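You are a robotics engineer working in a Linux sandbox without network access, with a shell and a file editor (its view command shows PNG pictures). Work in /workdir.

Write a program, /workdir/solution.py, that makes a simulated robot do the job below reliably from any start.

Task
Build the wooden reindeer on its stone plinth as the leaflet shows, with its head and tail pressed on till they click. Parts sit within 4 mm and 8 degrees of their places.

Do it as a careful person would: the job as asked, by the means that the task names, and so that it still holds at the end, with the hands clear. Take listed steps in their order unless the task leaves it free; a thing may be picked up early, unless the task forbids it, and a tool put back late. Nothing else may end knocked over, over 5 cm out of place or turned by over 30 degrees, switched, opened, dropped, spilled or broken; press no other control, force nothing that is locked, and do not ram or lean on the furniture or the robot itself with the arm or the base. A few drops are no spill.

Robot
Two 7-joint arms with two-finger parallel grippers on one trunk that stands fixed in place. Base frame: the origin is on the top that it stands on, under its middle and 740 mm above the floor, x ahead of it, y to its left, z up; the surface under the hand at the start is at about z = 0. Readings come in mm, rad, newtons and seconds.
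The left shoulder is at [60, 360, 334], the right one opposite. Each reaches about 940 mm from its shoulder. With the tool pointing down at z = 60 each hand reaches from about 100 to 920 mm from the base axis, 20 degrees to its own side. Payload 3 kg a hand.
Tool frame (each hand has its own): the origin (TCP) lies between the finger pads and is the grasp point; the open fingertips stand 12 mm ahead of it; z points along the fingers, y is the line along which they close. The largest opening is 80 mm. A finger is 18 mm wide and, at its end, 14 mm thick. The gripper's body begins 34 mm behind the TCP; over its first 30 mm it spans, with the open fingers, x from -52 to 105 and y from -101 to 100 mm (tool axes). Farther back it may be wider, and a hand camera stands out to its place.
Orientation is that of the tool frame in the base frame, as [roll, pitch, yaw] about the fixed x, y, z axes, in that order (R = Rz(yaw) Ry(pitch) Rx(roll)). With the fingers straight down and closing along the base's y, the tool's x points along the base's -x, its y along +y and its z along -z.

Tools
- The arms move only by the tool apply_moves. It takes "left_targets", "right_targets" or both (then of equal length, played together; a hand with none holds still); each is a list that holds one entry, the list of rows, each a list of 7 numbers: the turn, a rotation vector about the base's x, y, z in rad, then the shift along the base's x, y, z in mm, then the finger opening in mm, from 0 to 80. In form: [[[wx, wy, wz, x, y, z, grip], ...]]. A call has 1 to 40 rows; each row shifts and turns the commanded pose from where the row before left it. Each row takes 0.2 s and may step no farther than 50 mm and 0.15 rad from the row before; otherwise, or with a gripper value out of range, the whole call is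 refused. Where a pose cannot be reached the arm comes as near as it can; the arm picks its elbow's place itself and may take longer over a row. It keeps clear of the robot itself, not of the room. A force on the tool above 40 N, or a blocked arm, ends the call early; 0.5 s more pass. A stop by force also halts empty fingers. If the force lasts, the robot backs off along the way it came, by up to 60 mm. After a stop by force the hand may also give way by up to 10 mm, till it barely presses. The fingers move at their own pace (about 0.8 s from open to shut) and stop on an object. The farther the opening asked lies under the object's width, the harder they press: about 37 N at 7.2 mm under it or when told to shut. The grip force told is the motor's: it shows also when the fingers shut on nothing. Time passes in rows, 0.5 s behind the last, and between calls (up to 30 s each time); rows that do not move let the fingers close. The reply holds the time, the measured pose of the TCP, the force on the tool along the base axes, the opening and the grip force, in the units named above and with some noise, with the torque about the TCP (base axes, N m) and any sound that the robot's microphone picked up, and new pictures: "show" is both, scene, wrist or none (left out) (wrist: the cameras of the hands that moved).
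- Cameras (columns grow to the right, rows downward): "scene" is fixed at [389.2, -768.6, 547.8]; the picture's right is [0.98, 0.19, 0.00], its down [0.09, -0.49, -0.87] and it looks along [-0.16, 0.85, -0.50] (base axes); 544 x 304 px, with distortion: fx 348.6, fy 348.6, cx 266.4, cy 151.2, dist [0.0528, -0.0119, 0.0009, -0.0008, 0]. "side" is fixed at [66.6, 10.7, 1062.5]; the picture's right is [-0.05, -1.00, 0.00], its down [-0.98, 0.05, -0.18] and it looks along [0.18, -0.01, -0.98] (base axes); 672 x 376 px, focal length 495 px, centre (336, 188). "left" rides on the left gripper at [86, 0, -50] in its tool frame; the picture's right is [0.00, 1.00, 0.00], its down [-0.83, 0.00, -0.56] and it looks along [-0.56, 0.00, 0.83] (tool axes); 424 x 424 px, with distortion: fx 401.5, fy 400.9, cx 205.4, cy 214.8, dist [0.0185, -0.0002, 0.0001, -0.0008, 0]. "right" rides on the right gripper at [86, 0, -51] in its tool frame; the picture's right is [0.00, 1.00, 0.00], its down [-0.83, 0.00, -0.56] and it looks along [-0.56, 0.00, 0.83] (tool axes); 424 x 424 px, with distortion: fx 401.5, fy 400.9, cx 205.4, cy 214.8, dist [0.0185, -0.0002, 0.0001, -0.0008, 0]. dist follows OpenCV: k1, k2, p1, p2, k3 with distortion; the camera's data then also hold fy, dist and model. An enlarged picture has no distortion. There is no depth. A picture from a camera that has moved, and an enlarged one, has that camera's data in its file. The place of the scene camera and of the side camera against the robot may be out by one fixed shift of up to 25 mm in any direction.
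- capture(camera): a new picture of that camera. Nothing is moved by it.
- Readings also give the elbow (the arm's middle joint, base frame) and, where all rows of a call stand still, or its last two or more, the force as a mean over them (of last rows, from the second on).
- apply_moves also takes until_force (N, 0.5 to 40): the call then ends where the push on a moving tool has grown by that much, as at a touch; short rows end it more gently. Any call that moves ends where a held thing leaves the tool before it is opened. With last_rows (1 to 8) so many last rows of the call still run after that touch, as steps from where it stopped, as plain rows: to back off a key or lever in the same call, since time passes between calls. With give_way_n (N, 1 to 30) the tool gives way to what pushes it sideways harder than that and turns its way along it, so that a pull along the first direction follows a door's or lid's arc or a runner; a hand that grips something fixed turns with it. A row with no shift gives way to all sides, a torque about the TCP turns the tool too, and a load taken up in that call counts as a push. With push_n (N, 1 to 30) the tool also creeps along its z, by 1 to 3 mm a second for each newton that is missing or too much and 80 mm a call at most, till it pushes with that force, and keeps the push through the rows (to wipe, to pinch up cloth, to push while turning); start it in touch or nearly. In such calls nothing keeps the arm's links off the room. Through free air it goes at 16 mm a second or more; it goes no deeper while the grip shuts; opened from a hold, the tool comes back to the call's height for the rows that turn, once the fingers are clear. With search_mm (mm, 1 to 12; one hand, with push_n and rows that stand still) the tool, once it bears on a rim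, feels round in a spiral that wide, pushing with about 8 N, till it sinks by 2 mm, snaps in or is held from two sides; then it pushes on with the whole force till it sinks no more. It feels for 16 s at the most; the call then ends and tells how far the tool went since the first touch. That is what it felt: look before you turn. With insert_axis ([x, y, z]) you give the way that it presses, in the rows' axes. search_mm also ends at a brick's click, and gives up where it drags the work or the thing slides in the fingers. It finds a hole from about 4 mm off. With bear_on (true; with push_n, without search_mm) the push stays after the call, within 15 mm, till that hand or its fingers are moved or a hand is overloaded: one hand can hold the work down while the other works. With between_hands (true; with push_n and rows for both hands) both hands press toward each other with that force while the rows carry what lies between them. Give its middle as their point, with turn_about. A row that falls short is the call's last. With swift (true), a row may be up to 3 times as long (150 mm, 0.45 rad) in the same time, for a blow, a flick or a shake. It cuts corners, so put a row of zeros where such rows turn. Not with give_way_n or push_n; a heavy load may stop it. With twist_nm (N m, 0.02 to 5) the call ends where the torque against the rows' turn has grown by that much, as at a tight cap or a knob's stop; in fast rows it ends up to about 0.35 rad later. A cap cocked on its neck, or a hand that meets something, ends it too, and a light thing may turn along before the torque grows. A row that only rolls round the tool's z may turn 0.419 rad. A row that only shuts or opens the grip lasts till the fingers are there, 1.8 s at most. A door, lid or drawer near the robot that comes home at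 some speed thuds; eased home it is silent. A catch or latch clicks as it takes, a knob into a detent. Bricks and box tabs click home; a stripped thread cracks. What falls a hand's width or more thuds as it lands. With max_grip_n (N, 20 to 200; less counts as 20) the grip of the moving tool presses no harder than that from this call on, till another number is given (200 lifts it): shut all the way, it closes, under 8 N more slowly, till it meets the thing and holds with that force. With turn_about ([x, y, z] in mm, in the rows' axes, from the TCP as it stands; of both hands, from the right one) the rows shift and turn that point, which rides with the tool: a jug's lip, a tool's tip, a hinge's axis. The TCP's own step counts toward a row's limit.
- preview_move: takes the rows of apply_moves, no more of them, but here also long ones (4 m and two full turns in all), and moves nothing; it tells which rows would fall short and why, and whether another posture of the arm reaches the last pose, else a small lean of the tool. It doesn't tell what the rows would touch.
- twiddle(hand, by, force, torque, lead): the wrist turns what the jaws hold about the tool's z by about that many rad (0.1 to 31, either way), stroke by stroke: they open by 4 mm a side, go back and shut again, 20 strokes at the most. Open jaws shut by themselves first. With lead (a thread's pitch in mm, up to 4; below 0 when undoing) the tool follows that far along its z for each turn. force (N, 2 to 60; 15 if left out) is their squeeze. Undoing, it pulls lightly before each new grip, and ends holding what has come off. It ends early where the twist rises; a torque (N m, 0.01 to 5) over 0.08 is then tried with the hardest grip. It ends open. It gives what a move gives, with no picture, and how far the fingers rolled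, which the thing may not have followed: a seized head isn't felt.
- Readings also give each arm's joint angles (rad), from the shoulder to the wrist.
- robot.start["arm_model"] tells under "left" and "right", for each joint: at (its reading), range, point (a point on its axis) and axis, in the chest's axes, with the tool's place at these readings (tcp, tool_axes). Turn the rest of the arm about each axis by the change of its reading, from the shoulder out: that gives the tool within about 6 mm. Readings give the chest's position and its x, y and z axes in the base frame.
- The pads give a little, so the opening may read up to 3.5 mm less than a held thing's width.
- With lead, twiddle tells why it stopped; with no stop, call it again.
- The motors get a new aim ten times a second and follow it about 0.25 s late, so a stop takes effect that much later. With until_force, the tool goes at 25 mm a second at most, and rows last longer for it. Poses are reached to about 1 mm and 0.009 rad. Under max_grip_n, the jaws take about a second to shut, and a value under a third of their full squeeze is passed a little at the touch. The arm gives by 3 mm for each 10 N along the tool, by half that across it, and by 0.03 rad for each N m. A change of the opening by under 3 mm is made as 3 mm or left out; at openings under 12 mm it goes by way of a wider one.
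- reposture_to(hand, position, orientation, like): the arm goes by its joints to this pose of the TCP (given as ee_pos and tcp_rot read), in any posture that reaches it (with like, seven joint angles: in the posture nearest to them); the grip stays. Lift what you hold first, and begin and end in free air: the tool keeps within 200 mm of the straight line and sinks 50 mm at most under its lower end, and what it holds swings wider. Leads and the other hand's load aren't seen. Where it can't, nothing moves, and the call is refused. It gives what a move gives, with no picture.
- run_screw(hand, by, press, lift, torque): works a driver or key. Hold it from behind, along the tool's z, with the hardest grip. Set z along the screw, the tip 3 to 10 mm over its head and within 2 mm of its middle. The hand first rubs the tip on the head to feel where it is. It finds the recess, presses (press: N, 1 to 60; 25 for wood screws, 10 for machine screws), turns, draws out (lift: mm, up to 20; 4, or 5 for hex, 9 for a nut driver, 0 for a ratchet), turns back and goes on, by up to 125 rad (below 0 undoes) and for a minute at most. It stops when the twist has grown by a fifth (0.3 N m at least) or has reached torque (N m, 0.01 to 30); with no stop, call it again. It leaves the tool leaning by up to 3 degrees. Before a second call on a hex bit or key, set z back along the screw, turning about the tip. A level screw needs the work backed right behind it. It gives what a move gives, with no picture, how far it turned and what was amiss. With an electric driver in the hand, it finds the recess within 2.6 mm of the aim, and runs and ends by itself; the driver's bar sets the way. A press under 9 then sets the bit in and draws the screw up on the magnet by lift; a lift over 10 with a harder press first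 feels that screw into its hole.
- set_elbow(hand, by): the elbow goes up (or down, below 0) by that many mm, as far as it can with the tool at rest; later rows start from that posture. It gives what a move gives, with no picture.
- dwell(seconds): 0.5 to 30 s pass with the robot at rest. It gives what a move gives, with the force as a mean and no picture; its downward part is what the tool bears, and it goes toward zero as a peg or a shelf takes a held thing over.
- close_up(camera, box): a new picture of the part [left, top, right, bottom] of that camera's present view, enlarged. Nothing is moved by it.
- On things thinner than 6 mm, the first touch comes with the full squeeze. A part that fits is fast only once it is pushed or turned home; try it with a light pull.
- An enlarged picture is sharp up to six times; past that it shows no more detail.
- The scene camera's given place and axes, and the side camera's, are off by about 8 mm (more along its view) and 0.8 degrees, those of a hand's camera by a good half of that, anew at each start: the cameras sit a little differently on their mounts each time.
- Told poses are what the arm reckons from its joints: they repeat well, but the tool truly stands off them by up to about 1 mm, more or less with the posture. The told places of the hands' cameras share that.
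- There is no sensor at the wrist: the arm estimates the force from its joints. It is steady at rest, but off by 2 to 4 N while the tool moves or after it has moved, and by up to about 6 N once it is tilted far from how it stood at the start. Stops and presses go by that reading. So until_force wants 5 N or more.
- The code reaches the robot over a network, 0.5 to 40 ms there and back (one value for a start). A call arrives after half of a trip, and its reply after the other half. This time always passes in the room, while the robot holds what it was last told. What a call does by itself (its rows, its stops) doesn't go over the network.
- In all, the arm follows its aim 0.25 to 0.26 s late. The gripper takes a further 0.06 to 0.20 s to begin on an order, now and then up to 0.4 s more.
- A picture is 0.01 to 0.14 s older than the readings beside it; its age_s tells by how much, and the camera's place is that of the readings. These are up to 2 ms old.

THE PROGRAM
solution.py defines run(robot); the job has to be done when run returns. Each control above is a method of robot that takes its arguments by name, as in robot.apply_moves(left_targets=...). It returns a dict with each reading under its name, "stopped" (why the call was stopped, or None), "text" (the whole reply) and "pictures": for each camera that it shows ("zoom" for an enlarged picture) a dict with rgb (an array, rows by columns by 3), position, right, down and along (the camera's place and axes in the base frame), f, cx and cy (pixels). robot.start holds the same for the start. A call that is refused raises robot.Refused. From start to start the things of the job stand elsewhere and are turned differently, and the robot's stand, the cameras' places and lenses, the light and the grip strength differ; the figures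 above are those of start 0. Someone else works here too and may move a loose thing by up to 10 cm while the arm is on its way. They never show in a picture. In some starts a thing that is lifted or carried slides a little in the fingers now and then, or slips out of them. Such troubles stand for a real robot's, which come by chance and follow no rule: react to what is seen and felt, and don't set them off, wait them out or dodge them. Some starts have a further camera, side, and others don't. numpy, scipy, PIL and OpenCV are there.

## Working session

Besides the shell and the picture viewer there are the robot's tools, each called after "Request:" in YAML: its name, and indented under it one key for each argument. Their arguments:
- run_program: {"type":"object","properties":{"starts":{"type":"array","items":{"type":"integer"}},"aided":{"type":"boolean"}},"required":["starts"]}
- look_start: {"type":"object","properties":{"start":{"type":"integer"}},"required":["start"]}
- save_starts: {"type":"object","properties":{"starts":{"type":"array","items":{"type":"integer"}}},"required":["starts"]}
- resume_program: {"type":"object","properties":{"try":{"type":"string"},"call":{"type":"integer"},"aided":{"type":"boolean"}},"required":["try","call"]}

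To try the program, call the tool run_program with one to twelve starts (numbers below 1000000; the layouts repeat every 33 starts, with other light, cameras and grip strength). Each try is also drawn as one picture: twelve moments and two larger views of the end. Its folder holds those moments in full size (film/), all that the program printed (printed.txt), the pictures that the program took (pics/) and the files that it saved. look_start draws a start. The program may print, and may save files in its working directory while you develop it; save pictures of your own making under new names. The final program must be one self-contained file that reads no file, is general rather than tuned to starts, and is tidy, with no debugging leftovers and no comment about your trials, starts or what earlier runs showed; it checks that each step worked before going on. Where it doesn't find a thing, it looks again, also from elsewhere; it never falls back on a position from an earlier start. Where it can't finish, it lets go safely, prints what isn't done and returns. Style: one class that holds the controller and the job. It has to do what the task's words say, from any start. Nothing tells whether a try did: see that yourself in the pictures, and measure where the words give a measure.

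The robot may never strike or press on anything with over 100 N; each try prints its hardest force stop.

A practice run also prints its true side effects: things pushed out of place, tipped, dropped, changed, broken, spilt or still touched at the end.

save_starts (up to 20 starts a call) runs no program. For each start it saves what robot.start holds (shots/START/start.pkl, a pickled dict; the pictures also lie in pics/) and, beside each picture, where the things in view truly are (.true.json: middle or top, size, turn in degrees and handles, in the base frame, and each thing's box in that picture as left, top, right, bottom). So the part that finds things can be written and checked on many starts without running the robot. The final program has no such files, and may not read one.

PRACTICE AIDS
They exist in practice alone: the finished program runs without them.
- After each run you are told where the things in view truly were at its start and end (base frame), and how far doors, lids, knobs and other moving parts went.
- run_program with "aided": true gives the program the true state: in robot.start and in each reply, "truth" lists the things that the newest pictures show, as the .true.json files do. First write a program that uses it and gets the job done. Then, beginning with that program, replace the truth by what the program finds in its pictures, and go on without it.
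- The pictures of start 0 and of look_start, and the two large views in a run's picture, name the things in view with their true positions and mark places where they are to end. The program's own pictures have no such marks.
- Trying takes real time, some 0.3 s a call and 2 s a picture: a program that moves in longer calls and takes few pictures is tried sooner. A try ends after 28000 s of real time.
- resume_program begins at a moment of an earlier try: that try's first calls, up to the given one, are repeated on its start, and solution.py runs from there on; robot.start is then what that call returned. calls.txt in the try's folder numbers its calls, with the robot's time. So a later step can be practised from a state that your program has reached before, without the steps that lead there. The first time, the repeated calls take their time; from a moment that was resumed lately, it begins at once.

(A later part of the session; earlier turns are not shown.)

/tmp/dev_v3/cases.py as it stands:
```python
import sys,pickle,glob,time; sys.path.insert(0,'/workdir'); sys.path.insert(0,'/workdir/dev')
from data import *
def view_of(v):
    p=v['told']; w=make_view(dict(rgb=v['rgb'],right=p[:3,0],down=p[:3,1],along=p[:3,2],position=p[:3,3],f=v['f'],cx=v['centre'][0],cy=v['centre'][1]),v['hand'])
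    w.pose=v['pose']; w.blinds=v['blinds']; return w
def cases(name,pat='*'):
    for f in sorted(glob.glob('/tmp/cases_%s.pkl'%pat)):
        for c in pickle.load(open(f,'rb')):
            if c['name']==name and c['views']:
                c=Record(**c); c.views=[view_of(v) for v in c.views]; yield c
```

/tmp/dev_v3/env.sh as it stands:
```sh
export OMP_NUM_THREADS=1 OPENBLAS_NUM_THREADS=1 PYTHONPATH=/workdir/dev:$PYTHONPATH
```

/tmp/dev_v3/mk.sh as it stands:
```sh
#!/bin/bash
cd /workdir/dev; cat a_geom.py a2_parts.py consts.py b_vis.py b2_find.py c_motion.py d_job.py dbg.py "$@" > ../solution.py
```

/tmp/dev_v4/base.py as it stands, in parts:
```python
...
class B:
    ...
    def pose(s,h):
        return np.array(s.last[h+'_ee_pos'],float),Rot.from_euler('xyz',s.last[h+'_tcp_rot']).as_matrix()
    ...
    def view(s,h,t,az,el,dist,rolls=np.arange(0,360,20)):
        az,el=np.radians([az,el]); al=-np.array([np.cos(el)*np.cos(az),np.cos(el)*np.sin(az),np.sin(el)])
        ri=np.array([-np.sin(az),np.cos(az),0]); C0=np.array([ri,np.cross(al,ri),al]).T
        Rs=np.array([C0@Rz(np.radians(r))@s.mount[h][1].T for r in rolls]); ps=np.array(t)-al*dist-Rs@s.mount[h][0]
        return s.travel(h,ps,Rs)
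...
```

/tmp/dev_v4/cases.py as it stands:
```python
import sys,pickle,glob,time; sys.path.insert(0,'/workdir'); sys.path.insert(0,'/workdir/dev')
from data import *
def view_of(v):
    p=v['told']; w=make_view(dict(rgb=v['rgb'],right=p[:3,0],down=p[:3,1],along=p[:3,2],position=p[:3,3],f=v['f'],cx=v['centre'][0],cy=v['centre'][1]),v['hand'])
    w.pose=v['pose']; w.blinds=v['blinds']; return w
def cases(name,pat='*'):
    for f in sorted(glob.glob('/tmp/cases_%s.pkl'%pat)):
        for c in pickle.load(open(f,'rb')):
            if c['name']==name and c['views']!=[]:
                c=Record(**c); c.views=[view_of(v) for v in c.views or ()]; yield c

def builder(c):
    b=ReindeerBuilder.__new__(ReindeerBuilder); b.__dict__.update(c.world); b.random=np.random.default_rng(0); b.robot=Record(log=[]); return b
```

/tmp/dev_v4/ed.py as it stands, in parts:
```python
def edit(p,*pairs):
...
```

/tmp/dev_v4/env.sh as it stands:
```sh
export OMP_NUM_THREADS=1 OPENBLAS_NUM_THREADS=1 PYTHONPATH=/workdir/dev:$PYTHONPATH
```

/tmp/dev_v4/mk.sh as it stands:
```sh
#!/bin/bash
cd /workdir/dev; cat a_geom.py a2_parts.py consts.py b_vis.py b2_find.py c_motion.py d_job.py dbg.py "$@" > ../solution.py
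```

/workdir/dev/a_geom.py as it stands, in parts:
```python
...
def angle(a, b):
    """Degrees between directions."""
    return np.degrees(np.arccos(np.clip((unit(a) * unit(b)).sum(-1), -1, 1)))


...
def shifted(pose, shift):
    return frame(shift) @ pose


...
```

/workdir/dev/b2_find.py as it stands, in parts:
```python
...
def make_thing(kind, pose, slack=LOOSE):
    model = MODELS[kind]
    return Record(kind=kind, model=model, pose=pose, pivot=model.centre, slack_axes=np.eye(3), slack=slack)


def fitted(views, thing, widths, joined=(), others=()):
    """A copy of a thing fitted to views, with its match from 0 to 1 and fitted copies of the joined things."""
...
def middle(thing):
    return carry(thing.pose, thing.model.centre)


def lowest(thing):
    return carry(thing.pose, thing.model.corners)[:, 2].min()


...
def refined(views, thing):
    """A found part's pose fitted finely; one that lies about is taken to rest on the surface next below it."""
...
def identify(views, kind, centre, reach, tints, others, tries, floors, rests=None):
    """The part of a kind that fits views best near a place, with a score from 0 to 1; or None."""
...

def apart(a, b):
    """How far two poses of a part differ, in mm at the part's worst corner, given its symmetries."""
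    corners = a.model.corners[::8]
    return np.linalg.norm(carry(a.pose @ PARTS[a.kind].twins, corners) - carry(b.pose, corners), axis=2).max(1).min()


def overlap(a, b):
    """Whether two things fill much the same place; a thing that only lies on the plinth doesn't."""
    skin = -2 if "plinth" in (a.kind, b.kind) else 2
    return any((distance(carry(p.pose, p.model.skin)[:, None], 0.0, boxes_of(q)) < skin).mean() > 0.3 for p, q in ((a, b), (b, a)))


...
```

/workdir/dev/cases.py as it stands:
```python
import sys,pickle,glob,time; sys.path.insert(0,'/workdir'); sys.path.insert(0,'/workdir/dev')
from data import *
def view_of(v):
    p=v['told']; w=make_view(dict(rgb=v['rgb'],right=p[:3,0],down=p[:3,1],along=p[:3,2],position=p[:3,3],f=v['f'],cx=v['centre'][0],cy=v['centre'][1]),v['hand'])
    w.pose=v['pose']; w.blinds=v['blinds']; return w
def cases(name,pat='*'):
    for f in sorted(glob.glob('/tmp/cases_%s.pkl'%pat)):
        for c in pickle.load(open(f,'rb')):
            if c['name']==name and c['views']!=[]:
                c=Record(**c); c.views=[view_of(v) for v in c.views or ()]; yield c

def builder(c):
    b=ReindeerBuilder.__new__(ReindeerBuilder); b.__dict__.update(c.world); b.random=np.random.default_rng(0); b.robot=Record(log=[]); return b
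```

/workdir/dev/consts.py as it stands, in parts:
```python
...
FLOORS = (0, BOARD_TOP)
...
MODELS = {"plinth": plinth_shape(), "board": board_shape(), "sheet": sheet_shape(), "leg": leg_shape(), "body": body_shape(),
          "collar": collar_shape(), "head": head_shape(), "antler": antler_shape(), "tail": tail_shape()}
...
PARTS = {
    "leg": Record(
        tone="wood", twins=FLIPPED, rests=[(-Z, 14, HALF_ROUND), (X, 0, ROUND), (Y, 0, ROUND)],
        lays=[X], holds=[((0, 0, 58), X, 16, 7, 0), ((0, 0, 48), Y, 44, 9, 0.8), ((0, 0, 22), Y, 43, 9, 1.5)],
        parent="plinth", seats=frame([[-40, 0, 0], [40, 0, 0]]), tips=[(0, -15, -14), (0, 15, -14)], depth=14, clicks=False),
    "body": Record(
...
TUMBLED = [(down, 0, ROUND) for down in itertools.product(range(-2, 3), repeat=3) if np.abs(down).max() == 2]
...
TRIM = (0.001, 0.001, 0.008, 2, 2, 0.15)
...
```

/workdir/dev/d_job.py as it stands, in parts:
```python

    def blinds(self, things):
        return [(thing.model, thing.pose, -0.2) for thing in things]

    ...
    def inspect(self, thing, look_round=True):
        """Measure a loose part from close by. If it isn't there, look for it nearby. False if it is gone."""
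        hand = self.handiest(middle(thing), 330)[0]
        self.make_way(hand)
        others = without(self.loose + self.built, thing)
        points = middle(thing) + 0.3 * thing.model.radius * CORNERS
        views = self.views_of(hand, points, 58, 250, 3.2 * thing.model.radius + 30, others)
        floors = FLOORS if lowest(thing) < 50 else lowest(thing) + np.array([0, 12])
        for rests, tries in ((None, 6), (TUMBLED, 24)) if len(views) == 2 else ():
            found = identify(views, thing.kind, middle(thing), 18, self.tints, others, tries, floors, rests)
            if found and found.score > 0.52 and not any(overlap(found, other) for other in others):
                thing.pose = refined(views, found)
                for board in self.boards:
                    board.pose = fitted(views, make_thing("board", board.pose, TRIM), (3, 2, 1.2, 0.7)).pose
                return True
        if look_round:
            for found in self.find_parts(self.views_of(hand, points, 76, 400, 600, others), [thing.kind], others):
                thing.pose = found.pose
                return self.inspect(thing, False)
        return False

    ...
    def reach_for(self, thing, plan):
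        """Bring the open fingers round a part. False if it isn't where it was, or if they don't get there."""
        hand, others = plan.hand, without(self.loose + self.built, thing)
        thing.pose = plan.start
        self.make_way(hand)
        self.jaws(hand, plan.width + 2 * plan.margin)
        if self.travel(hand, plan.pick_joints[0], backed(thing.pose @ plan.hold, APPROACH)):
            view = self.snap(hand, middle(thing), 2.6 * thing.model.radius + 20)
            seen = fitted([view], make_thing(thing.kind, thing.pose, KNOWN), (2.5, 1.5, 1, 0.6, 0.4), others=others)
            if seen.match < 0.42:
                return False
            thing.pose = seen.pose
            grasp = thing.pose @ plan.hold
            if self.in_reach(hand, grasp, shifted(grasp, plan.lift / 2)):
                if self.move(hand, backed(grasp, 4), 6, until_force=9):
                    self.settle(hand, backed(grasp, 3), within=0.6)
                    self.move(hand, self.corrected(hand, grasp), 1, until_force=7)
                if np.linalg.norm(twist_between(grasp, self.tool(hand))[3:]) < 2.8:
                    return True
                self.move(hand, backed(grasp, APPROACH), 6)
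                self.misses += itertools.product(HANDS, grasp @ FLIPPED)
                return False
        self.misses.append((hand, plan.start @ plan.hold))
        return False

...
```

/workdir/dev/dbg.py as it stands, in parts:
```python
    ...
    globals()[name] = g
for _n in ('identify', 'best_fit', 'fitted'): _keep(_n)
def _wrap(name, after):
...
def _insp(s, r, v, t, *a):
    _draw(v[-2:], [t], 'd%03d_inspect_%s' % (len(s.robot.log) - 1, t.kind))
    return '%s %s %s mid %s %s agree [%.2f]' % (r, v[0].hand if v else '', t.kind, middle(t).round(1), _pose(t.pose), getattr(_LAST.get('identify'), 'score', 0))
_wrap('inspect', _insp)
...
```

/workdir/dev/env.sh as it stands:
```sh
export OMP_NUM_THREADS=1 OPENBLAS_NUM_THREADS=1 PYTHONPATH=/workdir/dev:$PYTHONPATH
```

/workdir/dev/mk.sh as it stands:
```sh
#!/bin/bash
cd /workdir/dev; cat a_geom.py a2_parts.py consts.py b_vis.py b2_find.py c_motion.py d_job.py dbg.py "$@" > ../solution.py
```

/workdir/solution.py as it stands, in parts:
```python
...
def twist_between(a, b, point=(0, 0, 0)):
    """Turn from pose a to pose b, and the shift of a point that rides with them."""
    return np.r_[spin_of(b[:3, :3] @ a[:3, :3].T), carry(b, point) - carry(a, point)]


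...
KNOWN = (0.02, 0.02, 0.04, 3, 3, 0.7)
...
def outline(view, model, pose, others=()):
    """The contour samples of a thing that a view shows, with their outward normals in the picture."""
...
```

```bash
cd /workdir; sed -n 53,85p runs/018_start168/trace.txt | cut -c1-260; ls runs/018_start168 | head -60
```

```text
216 inspect: True left body mid [412.2 177.3  61.1] [412.3 177.2  19.6] yaw -53.6 tilt 0.2 agree [0.73] 
216 best_plan: right cost 0.5 w 42 hold [-3.  0. 25.] slant 0 0 goal [383.7 -73.5  92.3] yaw 177.3 tilt 0.1 q [ 0.85  0.72  0.15  1.82 -0.17  0.62 -1.1 ] [ 0.5   0.1   0.21  2.62 -0.05  0.42  0.81] 
228 pick: True gap 42.0 force [1.4 0.8 0.6] shift [-0.98 -1.48  0.19] agree [0.76] 
     SABOTAGE body [401. 177. 161.]
     NOTE 230 [('heard', 'thud')]
232 travel: FAILED right [ 0.49 -0.05  0.23  2.61  0.02  0.58  0.75] 
232 carry_over: FAILED 
234 fit_part: body FALSE (4s)
240 inspect: True left body mid [382.5 163.8  39.8] [348.9 139.4  38.9] yaw -54.0 tilt 88.8 agree [0.53] 
240 best_plan: right cost 6.7 w 20 hold [43.  -2.6 58.5] slant 29 60 goal [383.7 -73.5  92.3] yaw 177.3 tilt 0.1 q [0.79 0.9  0.15 1.44 0.02 1.3  0.27] [ 0.57  0.49  0.48  2.05 -0.57  1.71 -3.3 ] 
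254 pick: False gap 28.0 force [-1.8  2.2 -0.8] shift [-0.81  1.28  0.84] agree [0.53] 
254 fit_part: body FALSE 
261 inspect: True left body mid [382.7 163.9  40.3] [349.2 139.4  39.2] yaw -53.9 tilt 88.5 agree [0.55] 
261 best_plan: left cost 6.7 w 20 hold [43.  -2.6 58.5] slant 29 60 goal [383.7 -73.5  92.3] yaw 177.3 tilt 0.1 q [0.23 0.39 0.2  2.43 0.59 0.68 0.52] [ 0.68  0.18  0.18  2.51  2.09  0.73 -2.7 ] 
275 pick: False gap 28.0 force [ 1.2  1.  -0.3] shift [-0.18  0.3   0.27] agree [0.53] 
275 fit_part: body FALSE 
279 inspect: True left body mid [382.  164.2  39.1] [348.4 139.9  39.5] yaw 125.9 tilt 90.5 agree [0.52] (11s)
279 best_plan: left cost 6.1 w 20 hold [43.   2.6 58.5] slant 30 60 goal [383.7 -73.5  92.3] yaw 177.3 tilt 0.1 q [ 0.18  0.28  0.14  2.62  0.65  0.67 -2.8 ] [ 0.95  0.76  0.28  1.52 -0.53  1.9  -0.25] 
290 pick: False gap 28.0 force [ 1.9  0.6 -1.2] shift [2.37 3.8  1.22] agree [0.43] 
290 fit_part: body FALSE (12s)
296 inspect: True left body mid [381.8 163.9  39.5] [348.1 139.6  39.4] yaw -54.2 tilt 89.8 agree [0.53] 
296 best_plan: right cost 7.0 w 20 hold [43.  -2.9 57.8] slant 15 75 goal [383.7 -73.5  92.3] yaw 177.3 tilt 0.1 q [ 0.79  0.75  0.15  1.72 -0.04  0.93 -2.82] [ 0.82  0.62  0.26  1.9  -0.55  1.93 -0.19] 
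310 pick: False gap 28.0 force [-0.1  1.6  0.7] shift [ 1.07 -0.01  0.04] agree [0.43] 
310 fit_part: body FALSE 
317 inspect: True left body mid [382.6 163.7  40.3] [349.1 139.2  39.3] yaw -53.9 tilt 88.7 agree [0.55] 
317 best_plan: left cost 7.2 w 20 hold [43.  -2.9 57.8] slant 14 75 goal [383.7 -73.5  92.3] yaw 177.3 tilt 0.1 q [ 0.18  0.34  0.32  2.55  0.31  0.38 -2.32] [0.45 0.26 0.3  2.54 2.15 1.04 0.25] (22s)
322 pick: False gap 32.1 force [0.  1.1 0. ] shift [0. 0. 0.] agree [0.37] 
322 fit_part: body FALSE (24s)
326 inspect: True left body mid [382.4 163.9  39.4] [348.8 139.5  39.2] yaw -54.1 tilt 89.8 agree [0.55] (12s)
326 best_plan: left cost 7.2 w 20 hold [43.  -2.9 57.8] slant 15 75 goal [383.7 -73.5  92.3] yaw 177.3 tilt 0.1 q [ 0.22  0.34  0.28  2.54  0.35  0.41 -2.36] [0.46 0.26 0.29 2.55 2.16 1.04 0.25] (21s)
331 pick: False gap 32.1 force [2.1 0.8 1.4] shift [0. 0. 0.] agree [0.40] 
331 fit_part: body FALSE (34s)
336 inspect: True left body mid [382.2 163.7  39. ] [348.6 139.4  39.4] yaw -54.1 tilt 90.6 agree [0.53] 
calls.txt
d049_inspect_leg.jpg
d062_pick_leg.jpg
d070_inspect_leg.jpg
d096_inspect_leg.jpg
d121_inspect_leg.jpg
d144_measure_leg.jpg
d151_measure_leg.jpg
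d157_measure_leg.jpg
d163_seat_leg.jpg
d170_inspect_leg.jpg
d192_measure_leg.jpg
d199_measure_leg.jpg
d204_measure_leg.jpg
d210_seat_leg.jpg
d216_inspect_body.jpg
d240_inspect_body.jpg
d254_pick_body.jpg
d261_inspect_body.jpg
d275_pick_body.jpg
d279_inspect_body.jpg
d290_pick_body.jpg
d296_inspect_body.jpg
d310_pick_body.jpg
d317_inspect_body.jpg
d322_pick_body.jpg
d326_inspect_body.jpg
d331_pick_body.jpg
d336_inspect_body.jpg
d341_pick_body.jpg
d346_inspect_body.jpg
d351_pick_body.jpg
d356_inspect_body.jpg
d361_pick_body.jpg
d365_inspect_body.jpg
d370_pick_body.jpg
d375_inspect_body.jpg
d380_pick_body.jpg
d385_inspect_body.jpg
d390_pick_body.jpg
d395_inspect_body.jpg
d400_pick_body.jpg
film
film.png
log.pkl
pics
printed.txt
solution.py
trace.txt
```

```bash
cd /workdir; grep -h "inspect: " runs/01[5-8]*/trace.txt | awk '{k=($3=="True")?$5:"F"$5; s=$0; sub(/.*agree \[/,"",s); sub(/\].*/,"",s); t=$0; sub(/.*tilt /,"",t); sub(/ .*/,"",t); print k, (t+0>10?"lying":"up"), s}' | sort | awk '{key=$1" "$2; a[key]=a[key]" "$3} END{for(k in a) print k":"a[k]}' | sort; cat /tmp/r1.txt /tmp/r189.txt /tmp/r190.txt
```

```text
Fantler lying: 0.26 0.26
Fhead lying: 0.30 0.30
Fleg lying: 0.32 0.32
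antler lying: 0.62 0.62 0.63 0.63 0.63 0.64 0.69 0.69 0.69 0.69 0.69 0.69 0.69 0.69 0.69 0.69 0.69 0.69 0.69 0.70 0.70 0.70 0.72 0.73 0.73 0.73
antler up: 0.55 0.58 0.58 0.58 0.58 0.59 0.59 0.59 0.60 0.60 0.60 0.60 0.60 0.60 0.61 0.61 0.62 0.62 0.62 0.62 0.62 0.62 0.63 0.63 0.63 0.64 0.64 0.64 0.64 0.65 0.65 0.66 0.67 0.68
body lying: 0.52 0.52 0.52 0.53 0.53 0.53 0.53 0.53 0.53 0.54 0.55 0.55 0.55 0.80 0.80
body up: 0.62 0.73 0.73 0.75 0.75 0.76 0.77 0.77 0.77 0.77 0.78 0.78 0.78 0.79 0.79 0.79 0.80 0.80 0.80 0.80 0.81 0.81 0.81 0.82 0.82 0.82 0.82 0.82
collar lying: 0.85 0.86
collar up: 0.72 0.81 0.81 0.83 0.83 0.83 0.83 0.83 0.83 0.84 0.84 0.84 0.84 0.84 0.84 0.85 0.85 0.85 0.86 0.86
head lying: 0.55 0.56 0.57 0.67 0.67 0.69 0.71 0.71 0.73 0.73 0.75 0.76 0.77 0.77 0.78 0.79 0.79 0.79 0.80 0.80 0.80 0.80 0.80 0.80 0.80 0.80 0.81 0.81 0.81 0.82 0.82
head up: 0.73 0.73 0.73 0.74 0.74 0.74 0.74 0.74 0.75 0.75 0.75 0.75 0.75 0.75 0.76 0.76 0.76 0.76 0.76 0.76 0.76 0.76 0.77 0.77 0.78 0.80 0.80 0.80 0.84
leg lying: 0.60 0.75 0.76 0.77 0.77 0.77 0.79 0.79 0.79 0.79 0.79 0.79 0.79 0.79 0.79 0.80 0.80 0.80 0.80 0.80 0.80 0.80 0.81 0.81 0.81 0.81 0.81 0.82 0.82 0.82 0.82 0.83 0.83 0.84 0.84 0.84 0.84
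leg up: 0.71 0.74 0.74 0.74 0.75 0.76 0.76 0.76 0.76 0.76 0.76 0.77 0.77 0.77 0.77 0.77 0.77 0.78 0.78 0.78 0.79 0.80 0.81
tail lying: 0.72 0.79 0.81 0.81 0.82 0.82 0.83 0.83 0.84 0.85 0.85 0.85 0.85 0.86 0.87
tail up: 0.61 0.64 0.66 0.69 0.69 0.70 0.72 0.76
```

```bash
cd /workdir; grep "inspect: True" runs/01[5-8]*/trace.txt | grep -v "antler\|018_start168" | grep -E "agree \[0\.(5|6)" | cut -c1-200; sleep 100; cat /tmp/r1.txt /tmp/r189.txt /tmp/r190.txt
```

```text
runs/015_start102/trace.txt:179 inspect: True left body mid [428.2 248.7  60.9] [428.3 248.6  19.4] yaw -72.0 tilt 0.1 agree [0.62] 
runs/015_start117/trace.txt:78 inspect: True left leg mid [318.6 148.2   9.9] [283.9 143.5   9.4] yaw 0.5 tilt 89.1 agree [0.60] (9s)
runs/016_start147/trace.txt:494 inspect: True right tail mid [ 322.7 -410.2   27.2] [ 322.7 -410.1   19.2] yaw 7.5 tilt 0.6 agree [0.64] 
runs/017_start158/trace.txt:555 inspect: True right tail mid [ 358.6 -399.2   27.2] [ 358.7 -399.2   19.2] yaw 4.2 tilt 0.7 agree [0.61] 
runs/017_start160/trace.txt:345 inspect: True right head mid [ 298.8 -308.6   35.6] [ 285.4 -290.    38.6] yaw -98.1 tilt 79.9 agree [0.67] 
runs/017_start160/trace.txt:345 inspect: True right head mid [ 298.8 -308.6   35.6] [ 285.4 -290.    38.6] yaw -98.1 tilt 79.9 agree [0.67] (11s)
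runs/017_start160/trace.txt:359 inspect: True right head mid [ 296.  -326.3   35.6] [ 282.1 -308.1   38.6] yaw -96.5 tilt 80.1 agree [0.69] 
runs/017_start160/trace.txt:388 inspect: True right head mid [ 281.  -369.    35.7] [ 265.4 -352.2   38.7] yaw -91.2 tilt 80.1 agree [0.55] 
runs/017_start160/trace.txt:404 inspect: True right head mid [ 277.3 -397.3   38.2] [ 262.1 -379.8   37.2] yaw -92.4 tilt 78.9 agree [0.56] 
runs/017_start160/trace.txt:415 inspect: True right head mid [ 277.1 -395.6   35.7] [ 261.5 -378.7   38.6] yaw -91.3 tilt 79.9 agree [0.57] 
runs/017_start160/trace.txt:626 inspect: True right tail mid [ 334.5 -353.8   26.9] [ 334.5 -353.7   18.9] yaw -2.1 tilt 0.2 agree [0.69] 
runs/018_start179/trace.txt:657 inspect: True right tail mid [ 354.7 -389.8   26.4] [ 354.7 -389.8   18.4] yaw -1.7 tilt 0.0 agree [0.66] (3s)
runs/018_start190/trace.txt:626 inspect: True right tail mid [ 309.9 -432.    26.9] [ 309.9 -432.    18.9] yaw 10.3 tilt 0.1 agree [0.69] 
ENDED BY  b.build()
         ~~~~~~~^^
  File "/workdir/runs/018_start168/solution.py", line 2047, in build
    raise RuntimeError(f"the {kind} could not be fitted")
RuntimeError: the body could not be fitted

018_start168 168 402 402  b.build()
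         ~~~~~~~^^
  File "/workdir/runs/018_start168/solution.py", line 2047, in build
    raise RuntimeError(f"the {kind} could not be fitted")
RuntimeError: the body could not be fitted

018_start189 243 737 737 736 fit_part: DONE tail mid [435.1  26.3 140.2] rel [-48.   0.  40.] yaw 0.7 tilt 0.0 t=1236
 (17s)
```

```bash
cd /workdir; . dev/env.sh; cat > /tmp/t7.py <<'E'
import sys,time
from cases import *
for c in cases('inspect',sys.argv[1]):
    if len(c.views)<2: continue
    t=c.thing; floors = FLOORS if lowest(t) < 50 else lowest(t) + np.array([0, 12])
    t.model=MODELS[t.kind]
    res=[];first=None
    for reach,rests,tries in ((18,None,6),(18+t.model.radius/2,None,16),(18+t.model.radius/6,TUMBLED,24)):
        t0=time.time()
        f=identify(c.views,t.kind,middle(t),reach,c.tints,c.others,tries,floors,rests)
        if f is None: res.append('None'); continue
        first=first or f
        res.append('%.2f%s d%.0f (%.0fs)'%(f.score,'X' if any(overlap(f,o) for o in c.others) else '',apart(first,f),time.time()-t0))
        if f.score>0.7 : break
    if len(res)>1: print(c.run,c.call,t.kind,c.result,' | '.join(res),flush=True)
E
cat dev/data.py | head -20; (timeout 560 python3 /tmp/t7.py '018_*' > /tmp/o1.txt 2>&1 &) ; timeout 560 python3 /tmp/t7.py '01[57]_*' > /tmp/o2.txt 2>&1; cat /tmp/o1.txt /tmp/o2.txt
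```

```text
import pickle,glob,json,sys,re
sys.path.insert(0,'/workdir')
from solution import *
import solution as S
np.set_printoptions(suppress=True,precision=2,linewidth=200)
NAMES={'stone plinth':'plinth','leg pair':'leg','reindeer body':'body','red collar':'collar','antler':'antler','reindeer head':'head','white tail':'tail','second reindeer parts board':'board','first reindeer parts board':'board'}
def truth(n):
    th={}
    for f in glob.glob(f'/workdir/shots/{n%33}/pics/*.true.json'):
        for t in json.load(open(f))['things']:
            if t['name'] in NAMES: th[(t['name'],tuple(t['centre']))]=dict(t,kind=NAMES[t['name']])
    return th
def surveys():
    for d in sorted(glob.glob('/workdir/runs/009_start*')+glob.glob('/workdir/runs/010_start*')):
        n=int(d.split('start')[1]); vs=[]
        for v in pickle.load(open(d+'/views.pkl','rb')):
            p=v['told']
            w=make_view(dict(rgb=v['rgb'],right=p[:3,0],down=p[:3,1],along=p[:3,2],position=p[:3,3],f=v['f'],cx=v['centre'][0],cy=v['centre'][1]),v['hand'])
            w.blinds=[(hand_shape(g,m>1.5),t,m) for g,t,m in v['blinds']]; vs.append(w)
        th=truth(n)
018_start168 240 body True 0.53 d0 (1s) | 0.70 d126 (1s) | 0.55 d0 (11s)
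018_start168 261 body True 0.55 d0 (1s) | 0.72 d126 (1s)
018_start168 279 body True 0.50 d0 (1s) | 0.70 d155 (1s) | 0.55 d155 (12s)
018_start168 296 body True 0.53 d0 (1s) | 0.73 d126 (1s)
018_start168 317 body True 0.55 d0 (1s) | 0.72 d126 (1s)
018_start168 326 body True 0.52 d0 (1s) | 0.72 d126 (1s)
018_start168 336 body True 0.53 d0 (1s) | 0.73 d126 (1s)
018_start168 346 body True 0.52 d0 (1s) | 0.72 d126 (1s)
018_start168 356 body True 0.53 d0 (1s) | 0.73 d126 (1s)
018_start168 365 body True 0.51 d0 (1s) | 0.72 d126 (1s)
018_start168 375 body True 0.53 d0 (1s) | 0.74 d126 (1s)
018_start168 385 body True 0.52 d0 (1s) | 0.74 d126 (1s)
018_start168 395 body True 0.53 d0 (1s) | 0.73 d126 (1s)
018_start189 87 leg False 0.31 d0 (0s) | 0.31 d0 (1s) | 0.32 d117 (9s)
018_start189 87 leg False None | None | None
018_start189 468 antler True 0.60 d0 (0s) | 0.60 d0 (1s) | 0.53 d0 (9s)
018_start189 498 antler True 0.50 d0 (0s) | 0.50 d0 (1s) | 0.63 d74 (9s)
018_start189 498 antler True 0.20X d0 (0s) | 0.40 d99 (1s) | 0.42 d70 (9s)
018_start189 521 antler True 0.63 d0 (0s) | 0.63 d0 (1s) | 0.63 d0 (10s)
018_start189 597 antler True 0.58 d0 (0s) | 0.59 d0 (1s) | 0.39 d6 (9s)
018_start190 79 leg True 0.43 d0 (0s) | 0.43 d0 (1s) | 0.81 d12 (9s)
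018_start190 330 head True None | 0.21 d0 (1s) | None
018_start190 462 antler True 0.65 d0 (0s) | 0.65 d0 (1s) | 0.58 d0 (9s)
018_start190 515 antler True 0.65 d0 (0s) | 0.65 d0 (1s) | 0.60 d0 (8s)
018_start190 552 antler False None | None | 0.26 d0 (9s)
018_start190 552 antler False 0.27 d0 (0s) | 0.35 d66 (1s) | 0.64 d70 (8s)
018_start190 577 antler True 0.27 d0 (0s) | 0.29 d8 (1s) | 0.64 d80 (8s)
018_start190 626 tail True 0.69 d0 (0s) | 0.69 d0 (0s) | 0.50 d45 (9s)
015_start101 352 antler True 0.62 d0 (0s) | 0.62 d0 (1s) | 0.55 d0 (9s)
015_start101 373 antler True 0.63 d0 (0s) | 0.62 d0 (1s) | 0.32 d23 (9s)
015_start101 393 antler True 0.58 d0 (0s) | 0.58 d0 (1s) | 0.53 d0 (9s)
015_start101 412 antler True 0.60 d0 (0s) | 0.60 d0 (1s) | 0.33 d18 (9s)
015_start101 433 antler True 0.61 d0 (0s) | 0.61 d0 (1s) | 0.44 d2 (9s)
015_start101 455 antler True 0.62 d0 (0s) | 0.62 d0 (1s) | 0.35 d12 (9s)
015_start101 477 antler True 0.62 d0 (0s) | 0.62 d0 (1s) | 0.35 d12 (8s)
015_start101 496 antler True 0.60 d0 (0s) | 0.60 d0 (0s) | 0.38 d8 (9s)
015_start101 517 antler True 0.62 d0 (0s) | 0.62 d0 (1s) | 0.36 d13 (9s)
015_start101 537 antler True 0.59 d0 (0s) | 0.59 d0 (1s) | 0.32 d18 (9s)
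015_start102 179 body True 0.62 d0 (1s) | 0.79 d3 (1s)
015_start102 397 antler True 0.62 d0 (0s) | 0.62 d0 (1s) | 0.58 d0 (9s)
015_start102 446 antler True 0.58 d0 (0s) | 0.59 d0 (1s) | 0.54 d0 (9s)
015_start114 462 antler True 0.64 d0 (0s) | 0.64 d0 (1s) | 0.59 d0 (9s)
015_start114 515 antler True 0.62 d0 (0s) | 0.62 d0 (1s) | 0.57 d0 (9s)
015_start117 78 leg True 0.52 d0 (0s) | 0.77 d7 (1s)
015_start117 91 body True None | 0.20X d0 (1s) | 0.26X d139 (11s)
017_start152 77 leg True None | None | None
017_start152 252 collar True 0.24 d0 (0s) | 0.39 d39 (1s) | 0.40 d22 (10s)
017_start152 270 collar True None | None | None
017_start152 353 head True None | 0.38 d0 (1s) | 0.30 d59 (8s)
017_start152 417 antler True 0.66 d0 (0s) | 0.67 d0 (1s) | 0.59 d0 (8s)
017_start152 467 antler True 0.64 d0 (0s) | 0.65 d0 (1s) | 0.61 d0 (8s)
017_start152 501 antler True 0.69 d0 (0s) | 0.69 d0 (1s) | 0.69 d0 (9s)
017_start152 501 antler True None | None | None
017_start152 509 antler True 0.69 d0 (0s) | 0.69 d0 (1s) | 0.68 d0 (9s)
017_start152 517 antler True 0.69 d0 (0s) | 0.69 d0 (1s) | 0.68 d0 (9s)
017_start152 525 antler True 0.70 d0 (0s) | 0.70 d0 (1s) | 0.69 d0 (9s)
017_start152 534 antler True 0.69 d0 (0s) | 0.69 d0 (1s) | 0.69 d0 (8s)
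017_start152 542 antler True 0.69 d0 (0s) | 0.69 d0 (1s) | 0.69 d0 (9s)
017_start152 550 antler True 0.69 d0 (0s) | 0.69 d0 (1s) | 0.68 d0 (9s)
017_start152 558 antler True 0.69 d0 (0s) | 0.69 d0 (1s) | 0.69 d0 (9s)
017_start152 566 antler True 0.69 d0 (0s) | 0.69 d0 (1s) | 0.69 d0 (8s)
017_start152 574 antler True 0.69 d0 (0s) | 0.69 d0 (1s) | 0.69 d0 (9s)
017_start152 583 antler True 0.69 d0 (0s) | 0.69 d0 (1s) | 0.69 d0 (9s)
017_start152 591 antler True 0.69 d0 (0s) | 0.69 d0 (1s) | 0.69 d0 (9s)
017_start152 599 antler True 0.69 d0 (0s) | 0.69 d0 (1s) | 0.69 d0 (9s)
017_start154 126 leg True 0.45 d0 (0s) | 0.46 d0 (1s) | 0.77 d9 (8s)
017_start154 309 head True 0.50 d0 (1s) | 0.50 d0 (1s) | 0.77 d72 (9s)
017_start154 309 head True None | 0.28 d0 (1s) | None
017_start154 359 head True None | None | None
017_start160 130 leg True None | None | None
017_start160 345 head True 0.67 d0 (1s) | 0.67 d0 (1s) | 0.72 d1 (8s)
017_start160 345 head True 0.29 d0 (1s) | 0.56 d75 (1s) | 0.32 d56 (9s)
017_start160 359 head True 0.69 d0 (1s) | 0.69 d0 (1s) | 0.70 d0 (8s)
017_start160 373 head True 0.46 d0 (1s) | 0.48 d3 (1s) | 0.73 d9 (8s)
017_start160 388 head True 0.57 d0 (1s) | 0.57 d0 (1s) | 0.73 d4 (9s)
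017_start160 404 head True 0.55 d0 (1s) | 0.56 d0 (1s) | 0.71 d12 (8s)
017_start160 415 head True 0.57 d0 (1s) | 0.57 d0 (1s) | 0.71 d6 (8s)
017_start160 483 antler True 0.58 d0 (0s) | 0.58 d0 (1s) | 0.42 d5 (8s)
017_start160 529 antler True 0.60 d0 (0s) | 0.60 d0 (0s) | 0.28 d37 (8s)
017_start160 560 antler True 0.31 d0 (0s) | 0.73 d88 (1s)
017_start160 626 tail True 0.69 d0 (0s) | 0.69 d0 (0s) | 0.45 d19 (9s)
```

```bash
cd /workdir/dev; . ./env.sh; python3 - <<'E'
from ed import edit
edit('d_job.py',(('''        floors = FLOORS if lowest(thing) < 50 else lowest(thing) + np.array([0, 12])
''','''        if look_round:
'''),'''        found = len(views) == 2 and recognise(views, thing, self.tints, others)
        if found:
            thing.pose = refined(views, found)
            for board in self.boards:
                board.pose = fitted(views, make_thing("board", board.pose, TRIM), (3, 2, 1.2, 0.7)).pose
            return True
'''))
edit('b2_find.py',('''def apart(a, b):''','''def recognise(views, thing, tints, others):
    """A part as close views show it near where it is expected, or None. The hunt is widened till it fits well."""
    floors = FLOORS if lowest(thing) < 50 else lowest(thing) + np.array([0, 12])
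    best, least = None, 0.52
    for share, rests, tries in ((0, None, 6), (0.5, None, 16), (0.17, TUMBLED, 24)):
        found = identify(views, thing.kind, middle(thing), 18 + share * thing.model.radius, tints, others, tries, floors, rests)
        if found and found.score > least and not any(overlap(found, other) for other in others):
            best, least = found, found.score + 0.02
        if least > 0.72:
            break
    return best


def apart(a, b):'''))
edit('dbg.py',("for _n in ('identify', 'best_fit', 'fitted')","for _n in ('recognise', 'best_fit', 'fitted')"),("_LAST.get('identify')","_LAST.get('recognise')"))
E
cat ed.py; grep -n "def inspect" -A22 d_job.py; cd ..; grep -n "collar" runs/018_start190/trace.txt | cut -c1-220; grep -n -B3 -A3 "agree \[0.47\]" runs/018_start190/trace.txt | cut -c1-250
```

```text
def edit(p,*pairs):
    p='/workdir/dev/'+p; s=open(p).read()
    for a,b in pairs:
        key=a[0] if isinstance(a,tuple) else a
        if s.count(key)!=1: print('EDIT FAILED',p,repr(key[:70]),s.count(key)); continue
        if isinstance(a,tuple):
            i=s.index(a[0]); j=s.index(a[1],i) if a[1] else len(s); s=s[:i]+b+s[j:]
        else: s=s.replace(a,b)
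    open(p,'w').write(s)
137:    def inspect(self, thing, look_round=True):
138-        """Measure a loose part from close by. If it isn't there, look for it nearby. False if it is gone."""
139-        hand = self.handiest(middle(thing), 330)[0]
140-        self.make_way(hand)
141-        others = without(self.loose + self.built, thing)
142-        points = middle(thing) + 0.3 * thing.model.radius * CORNERS
143-        views = self.views_of(hand, points, 58, 250, 3.2 * thing.model.radius + 30, others)
144-        found = len(views) == 2 and recognise(views, thing, self.tints, others)
145-        if found:
146-            thing.pose = refined(views, found)
147-            for board in self.boards:
148-                board.pose = fitted(views, make_thing("board", board.pose, TRIM), (3, 2, 1.2, 0.7)).pose
149-            return True
150-        if look_round:
151-            for found in self.find_parts(self.views_of(hand, points, 76, 400, 600, others), [thing.kind], others):
152-                thing.pose = found.pose
153-                return self.inspect(thing, False)
154-        return False
155-
156-    def locate(self, kind):
157-        """The last listed loose part of this kind, freshly measured; or None after a new search of the table."""
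158-        for thing in [thing for thing in self.loose if thing.kind == kind][-1:]:
159-            if self.inspect(thing):
10:      collar [ 197. -264.    7.] tilt 15 sc 0.75 (25s)
61:245 inspect: True right collar mid [ 198.5 -263.     6.9] [ 198.5 -263.     6.9] yaw -3.4 tilt 0.3 agree [0.83] 
70:286 fit_part: DONE collar mid [ 438.6 -112.4  138.1] rel [43.  0. 46.] yaw 0.2 tilt 0.0 t=439
60- (11s)
61-245 inspect: True right collar mid [ 198.5 -263.     6.9] [ 198.5 -263.     6.9] yaw -3.4 tilt 0.3 agree [0.83] 
62-245 best_plan: left cost 3.7 w 36 hold [  0.4  -0.  -10. ] slant 15 15 goal [ 438.6 -112.4  138.1] yaw -78.7 tilt 180.0 q [ 0.63  1.01  0.74  1.73 -0.56  0.77 -1.63] [ 0.58  0.38  0.3   2.18  0.06  0.37 -0.58] (9s)
63:257 pick: True gap 33.8 force [ 0.5 -0.5 -0.1] shift [-5.16 -0.38 -1.46] agree [0.47] 
64-265 measure: True agree [0.74] n 2 inhand [ 2.2 -6.1 -0.1  7.1 -0.4  0.9] off [-6.   0.7 -0.1 -2.2  4.6 68.9] base [-0.2  0.1 -0.2  0.2  0.6  0.8] 
65-271 measure: True agree [0.81] n 3 inhand [ 1.3 -6.2 -0.2  6.5  0.2  1.2] off [-0.  -1.  -0.2  0.4  0.5 52.6] base [-0.1  0.  -0.2  0.9  0.3  0.5] 
66-278 measure: True agree [0.82] n 2 inhand [ 1.1 -5.9 -0.2  6.9  0.5  0.9] off [ 0.5 -0.4 -0.2  0.   0.7 44.8] base [-0.1  0.1 -0.1  1.2  0.5  0.3] 
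```

```bash
cd /workdir; grep -n -B4 -A4 "FAILED\|REFUSED" runs/018_start179/trace.txt runs/018_start189/trace.txt runs/018_start190/trace.txt | grep -v "^--" | cut -c1-190 | sed 's/runs\/018_start//' | grep -E -B2 -A2 "park|LOW|REFUSED" | head -90
```

```text
179/trace.txt-177-     SABOTAGE no press
179/trace.txt-178-701 seen_on_seat: seen agree [0.72] n 2 off [ 2.5 -2.1 -3.4  0.8  0.8  1.3] 
179/trace.txt:179:701 route: LOW right FAILED 
179/trace.txt:180:701 travel: FAILED right [ 0.  -0.6  0.   2.1  0.   1.4  0. ] 
179/trace.txt:181:701 park: FAILED right 
179/trace.txt-182-710 lower: True [34.   6.   1.2] F [-0.2 -2.5  1. ] gap 0.0 off  
179/trace.txt-183-710 touch: left [299.3 -60.5 173.4] yaw -179.9 tilt 179.9 (4s)
--
189/trace.txt-47-181 fit_part: DONE leg mid [427.2  27.2  57.2] rel [-40.   0.   0.] yaw -0.3 tilt 0.0 t=310
189/trace.txt-48- (10s)
189/trace.txt:49:181 route: LOW right FAILED 
189/trace.txt:50:181 travel: FAILED right [ 0.  -0.6  0.   2.1  0.   1.4  0. ] 
189/trace.txt:51:181 park: FAILED right 
189/trace.txt-52-190 inspect: True left leg mid [233.2 338.9  54.9] [233.3 339.1  19.9] yaw 86.7 tilt 0.4 agree [0.78] (4s)
189/trace.txt-53-190 best_plan: right cost 1.9 w 16 hold [ 0.  -1.5 60.6] slant 30 30 goal [347.3  31.7  22.2] yaw 176.8 tilt 0.2 q [1.02 0.97 0.28 1.28 0.3  1.09 1.09] [ 0.85 
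189/trace.txt-54-202 pick: True gap 16.0 force [ 0.  -0.7 -1.1] shift [0.12 0.47 0.05] agree [0.78] 
189/trace.txt:55:205 route: LOW left FAILED 
189/trace.txt:56:205 travel: FAILED left [ 0.41 -1.27  1.84  2.85 -2.56 -0.07  0.11] 
189/trace.txt-57-211 measure: True agree [0.86] n 2 inhand [-1.   0.   0.2  0.4  1.1  0.5] off [-0.9 -0.  -0.2  0.6 -1.2 39.1] base [-0.2  0.1 -0.1  0.   0.8  0.5] 
189/trace.txt:58:214 route: LOW left FAILED 
189/trace.txt:59:214 travel: FAILED left [ 0.42 -1.24  1.75  2.9  -2.34 -0.04 -0.21] (3s)
189/trace.txt-60-219 measure: True agree [0.87] n 3 inhand [-1.   0.   0.   0.3  1.3  0.4] off [ 0.1  0.  -0.1 -0.2  0.3 23.3] base [-0.2  0.1  0.1  0.2  1.1  0.3] (3s)
--
189/trace.txt-164-589 fit_part: DONE antler mid [344.7   5.  222.8] rel [-2.   8.5 32. ] yaw -0.2 tilt 0.0 t=1001
189/trace.txt-165- (11s)
189/trace.txt:166:589 route: LOW left FAILED 
189/trace.txt:167:589 travel: FAILED left [ 0.  -0.6  0.   2.1  0.   1.4  0. ] (3s)
189/trace.txt:168:589 park: FAILED left (3s)
189/trace.txt-169-597 inspect: True right antler mid [ 347.6 -241.8   44.5] [ 328.2 -241.6   18.8] yaw -90.8 tilt 3.2 agree [0.58] (5s)
189/trace.txt-170-597 best_plan: left cost 0.6 w 6.0 hold [-0. 17. 42.] slant 3 0 goal [346.8  39.9 196.2] yaw -3.2 tilt 0.2 q [ 0.94  0.76  0.2   1.7  -0.13  0.72 -1.97] [ 0.6
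--
190/trace.txt-98-379 best_plan: right cost 5.1 w 34 hold [ 2.  -0.  19.2] slant 45 45 goal [ 438.6 -112.4  164.1] yaw -168.7 tilt 0.0 q [ 0.96  1.    0.36  1.36 -0.5   1.65 -0.
190/trace.txt-99-392 pick: True gap 34.0 force [-3.2  3.1 -3.4] shift [-1.02 -0.97  0.7 ] agree [0.71] 
190/trace.txt:100:     REFUSED reposture_to it found no way there; nothing moved
190/trace.txt:101:394 travel: FAILED right [-0.65 -0.41  1.21  2.49 -2.56 -0.08 -3.23] 
190/trace.txt:102:394 carry_over: FAILED 
```

```bash
cd /workdir; . dev/env.sh; ./dev/mk.sh; cat /tmp/r190.txt; cat > /tmp/t8.py <<'E'
from cases import *
import solution as S
S._DIR='/tmp'
for c in cases('reach_for','018_start190'):
    if c.thing.kind!='collar': continue
    t=c.thing; t.model=MODELS['collar']
    seen=fitted(c.views, make_thing(t.kind,t.pose,KNOWN),(2.5,1.5,1,.6,.4),others=c.others)
    print(c.call,seen.match,twist_between(t.pose,seen.pose), c.views[0].pose[:3,3])
    ims=[]
    for th in (t,seen):
        v=c.views[0]; im=np.ascontiguousarray(v.rgb[...,::-1])
        for u in outline(v,th.model,th.pose,[(o.model,o.pose,-.2) for o in c.others]).pixels:
            cv2.circle(im,tuple(np.round(u*16).astype(int)),10,(255,255,0),-1,cv2.LINE_AA,4)
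        ims.append(im)
    cv2.imwrite('/tmp/m.png',np.hstack(ims))
E
rm -f /tmp/m.png; python3 /tmp/t8.py
```

```text
018_start190 225 678 678 676 fit_part: DONE tail mid [527.8 -94.6 140.1] rel [-48.   0.  40.] yaw 0.6 tilt 0.0 t=1128
 (17s)
254 0.4661350450404524 [-0.02 -0.11  0.   -5.16 -0.38 -1.46] [ 313.61 -271.06   91.38]
```

View /tmp/m.png

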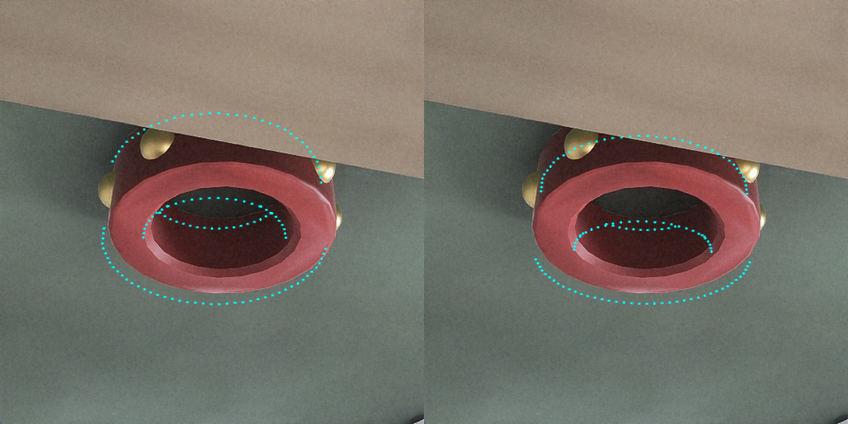

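```bash
cd /workdir; . dev/env.sh; cat > /tmp/t8.py <<'E'
from cases import *
rows=[]
for c in cases('reach_for','*'):
    t=c.thing; t.model=MODELS[t.kind]
    if c.run=='018_start168' and t.kind=='body' and c.call>240: continue
    W=(2.5,1.5,1,.6,.4)
    a=fitted(c.views, make_thing(t.kind,t.pose,KNOWN),W,others=c.others)
    v=copy.copy(c.views[0]); v.blinds=v.blinds+[(o.model,o.pose,-1.0) for o in c.boards]+[(o.model,o.pose,-.2) for o in c.others]
    b=fitted([v], make_thing(t.kind,t.pose,KNOWN),W)
    tr=[fitted([v], make_thing(t.kind,shifted(t.pose,d),KNOWN),W) for d in (2.5*X,-2.5*X,2.5*Y,-2.5*Y)]
    m=max([b]+tr,key=lambda x:x.match)
    sh=lambda x:twist_between(t.pose,x.pose,t.model.centre)[3:]
    rows.append((t.kind,a.match,b.match,m.match))
    if np.linalg.norm(sh(a)-sh(b))>.7 or m.match>b.match+.03 or b.match<.6: print(c.run,c.call,t.kind,c.result,'%.2f %.2f %.2f'%(a.match,b.match,m.match),sh(a).round(1),sh(b).round(1),sh(m).round(1))
for k in PARTS: 
    r=np.array([x[1:] for x in rows if x[0]==k]); print(k,len(r),r.mean(0),r.min(0))
E
python3 /tmp/t8.py
```

```text
Traceback (most recent call last):
  File "/tmp/t8.py", line 8, in <module>
    v=copy.copy(c.views[0]); v.blinds=v.blinds+[(o.model,o.pose,-1.0) for o in c.boards]+[(o.model,o.pose,-.2) for o in c.others]
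                                                                               ^^^^^^^^
AttributeError: 'types.SimpleNamespace' object has no attribute 'boards'
```

```bash
cd /workdir; . dev/env.sh; sed -i 's/    W=(2.5/    if not hasattr(c,"boards"): continue\n    W=(2.5/' /tmp/t8.py; python3 /tmp/t8.py
```

```text
016_start134 181 body False 0.08 0.08 0.08 [ 1.  -0.2 -0.7] [ 1.  -0.2 -0.7] [ 2.4 -0.2 -0.5]
017_start152 256 collar False 0.06 0.06 0.07 [-0.4  3.   0.2] [-0.7  2.5  0.2] [-0.2  3.7  0.1]
017_start154 342 head False 0.09 0.09 0.09 [-0.6  2.2  0.6] [-0.6  2.2  0.6] [-0.6  2.2  0.6]
017_start160 411 head False 0.59 0.59 0.59 [-0.4  1.1 -0.8] [-0.4  1.1 -0.8] [-0.4  1.1 -0.8]
018_start190 254 collar True 0.47 0.81 0.81 [-5.2 -0.4 -1.5] [ 1.3 -1.2 -0.4] [ 1.3 -1.4 -0.4]
leg 27 [0.78 0.79 0.79] [0.69 0.7  0.71]
body 12 [0.72 0.72 0.72] [0.08 0.08 0.08]
collar 10 [0.71 0.75 0.75] [0.06 0.06 0.07]
head 17 [0.71 0.71 0.71] [0.09 0.09 0.09]
antler 18 [0.72 0.74 0.74] [0.55 0.6  0.61]
tail 13 [0.79 0.79 0.8 ] [0.53 0.62 0.62]
```

```bash
cd /workdir/dev; . ./env.sh; python3 - <<'E'
from ed import edit
edit('d_job.py',('''    def blinds(self, things):
        return [(thing.model, thing.pose, -0.2) for thing in things]''','''    def blinds(self, things, margin=-0.2):
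        """Things as far as they bar a camera's sight."""
        return [(thing.model, thing.pose, margin) for thing in things]'''),
('''            seen = fitted([view], make_thing(thing.kind, thing.pose, KNOWN), (2.5, 1.5, 1, 0.6, 0.4), others=others)
''','''            view.blinds += self.blinds(others) + self.blinds(self.boards, -1)
            seen = fitted([view], make_thing(thing.kind, thing.pose, KNOWN), (2.5, 1.5, 1, 0.6, 0.4))
'''))
E
cd ..; ./dev/mk.sh; cat > /tmp/t9.py <<'E'
from cases import *
n=0
for c in cases('inspect',sys.argv[1]):
    if len(c.views)<2 or not hasattr(c,'boards'): continue
    t=c.thing; t.model=MODELS[t.kind]
    floors = FLOORS if lowest(t) < 50 else lowest(t) + np.array([0, 12])
    f=identify(c.views,t.kind,middle(t),18,c.tints,c.others,6,floors)
    if not f or f.score<.55: continue
    a=refined(c.views,f)
    vs=[copy.copy(v) for v in c.views]
    for v in vs: v.blinds=v.blinds+[(o.model,o.pose,-1.0) for o in c.boards]+[(o.model,o.pose,-.2) for o in c.others]
    b=refined(vs,f); d=twist_between(a,b,t.model.centre)*[57,57,57,1,1,1]; n+=1
    if np.abs(d[:3]).max()>1 or np.abs(d[3:]).max()>.4: print(c.run,c.call,t.kind,'%.2f'%f.score,d.round(1),'tilt %.1f %.1f'%(angle(a[:3,2],Z),angle(b[:3,2],Z)),a[2,3].round(1),b[2,3].round(1))
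print(n)
E
python3 /tmp/t9.py '*'
```

```text
017_start152 252 collar 0.85 [ 0.  -0.   1.7  0.   0.1 -0.1] tilt 0.8 0.8 23.3 23.2
017_start160 404 head 0.55 [-5.2  0.5 -0.2 -0.1 -0.2  2.2] tilt 79.0 79.2 37.2 37.9
018_start190 626 tail 0.69 [ 0.  -0.2 -5.9 -0.   0.   0. ] tilt 0.1 0.0 18.9 18.9
121
```

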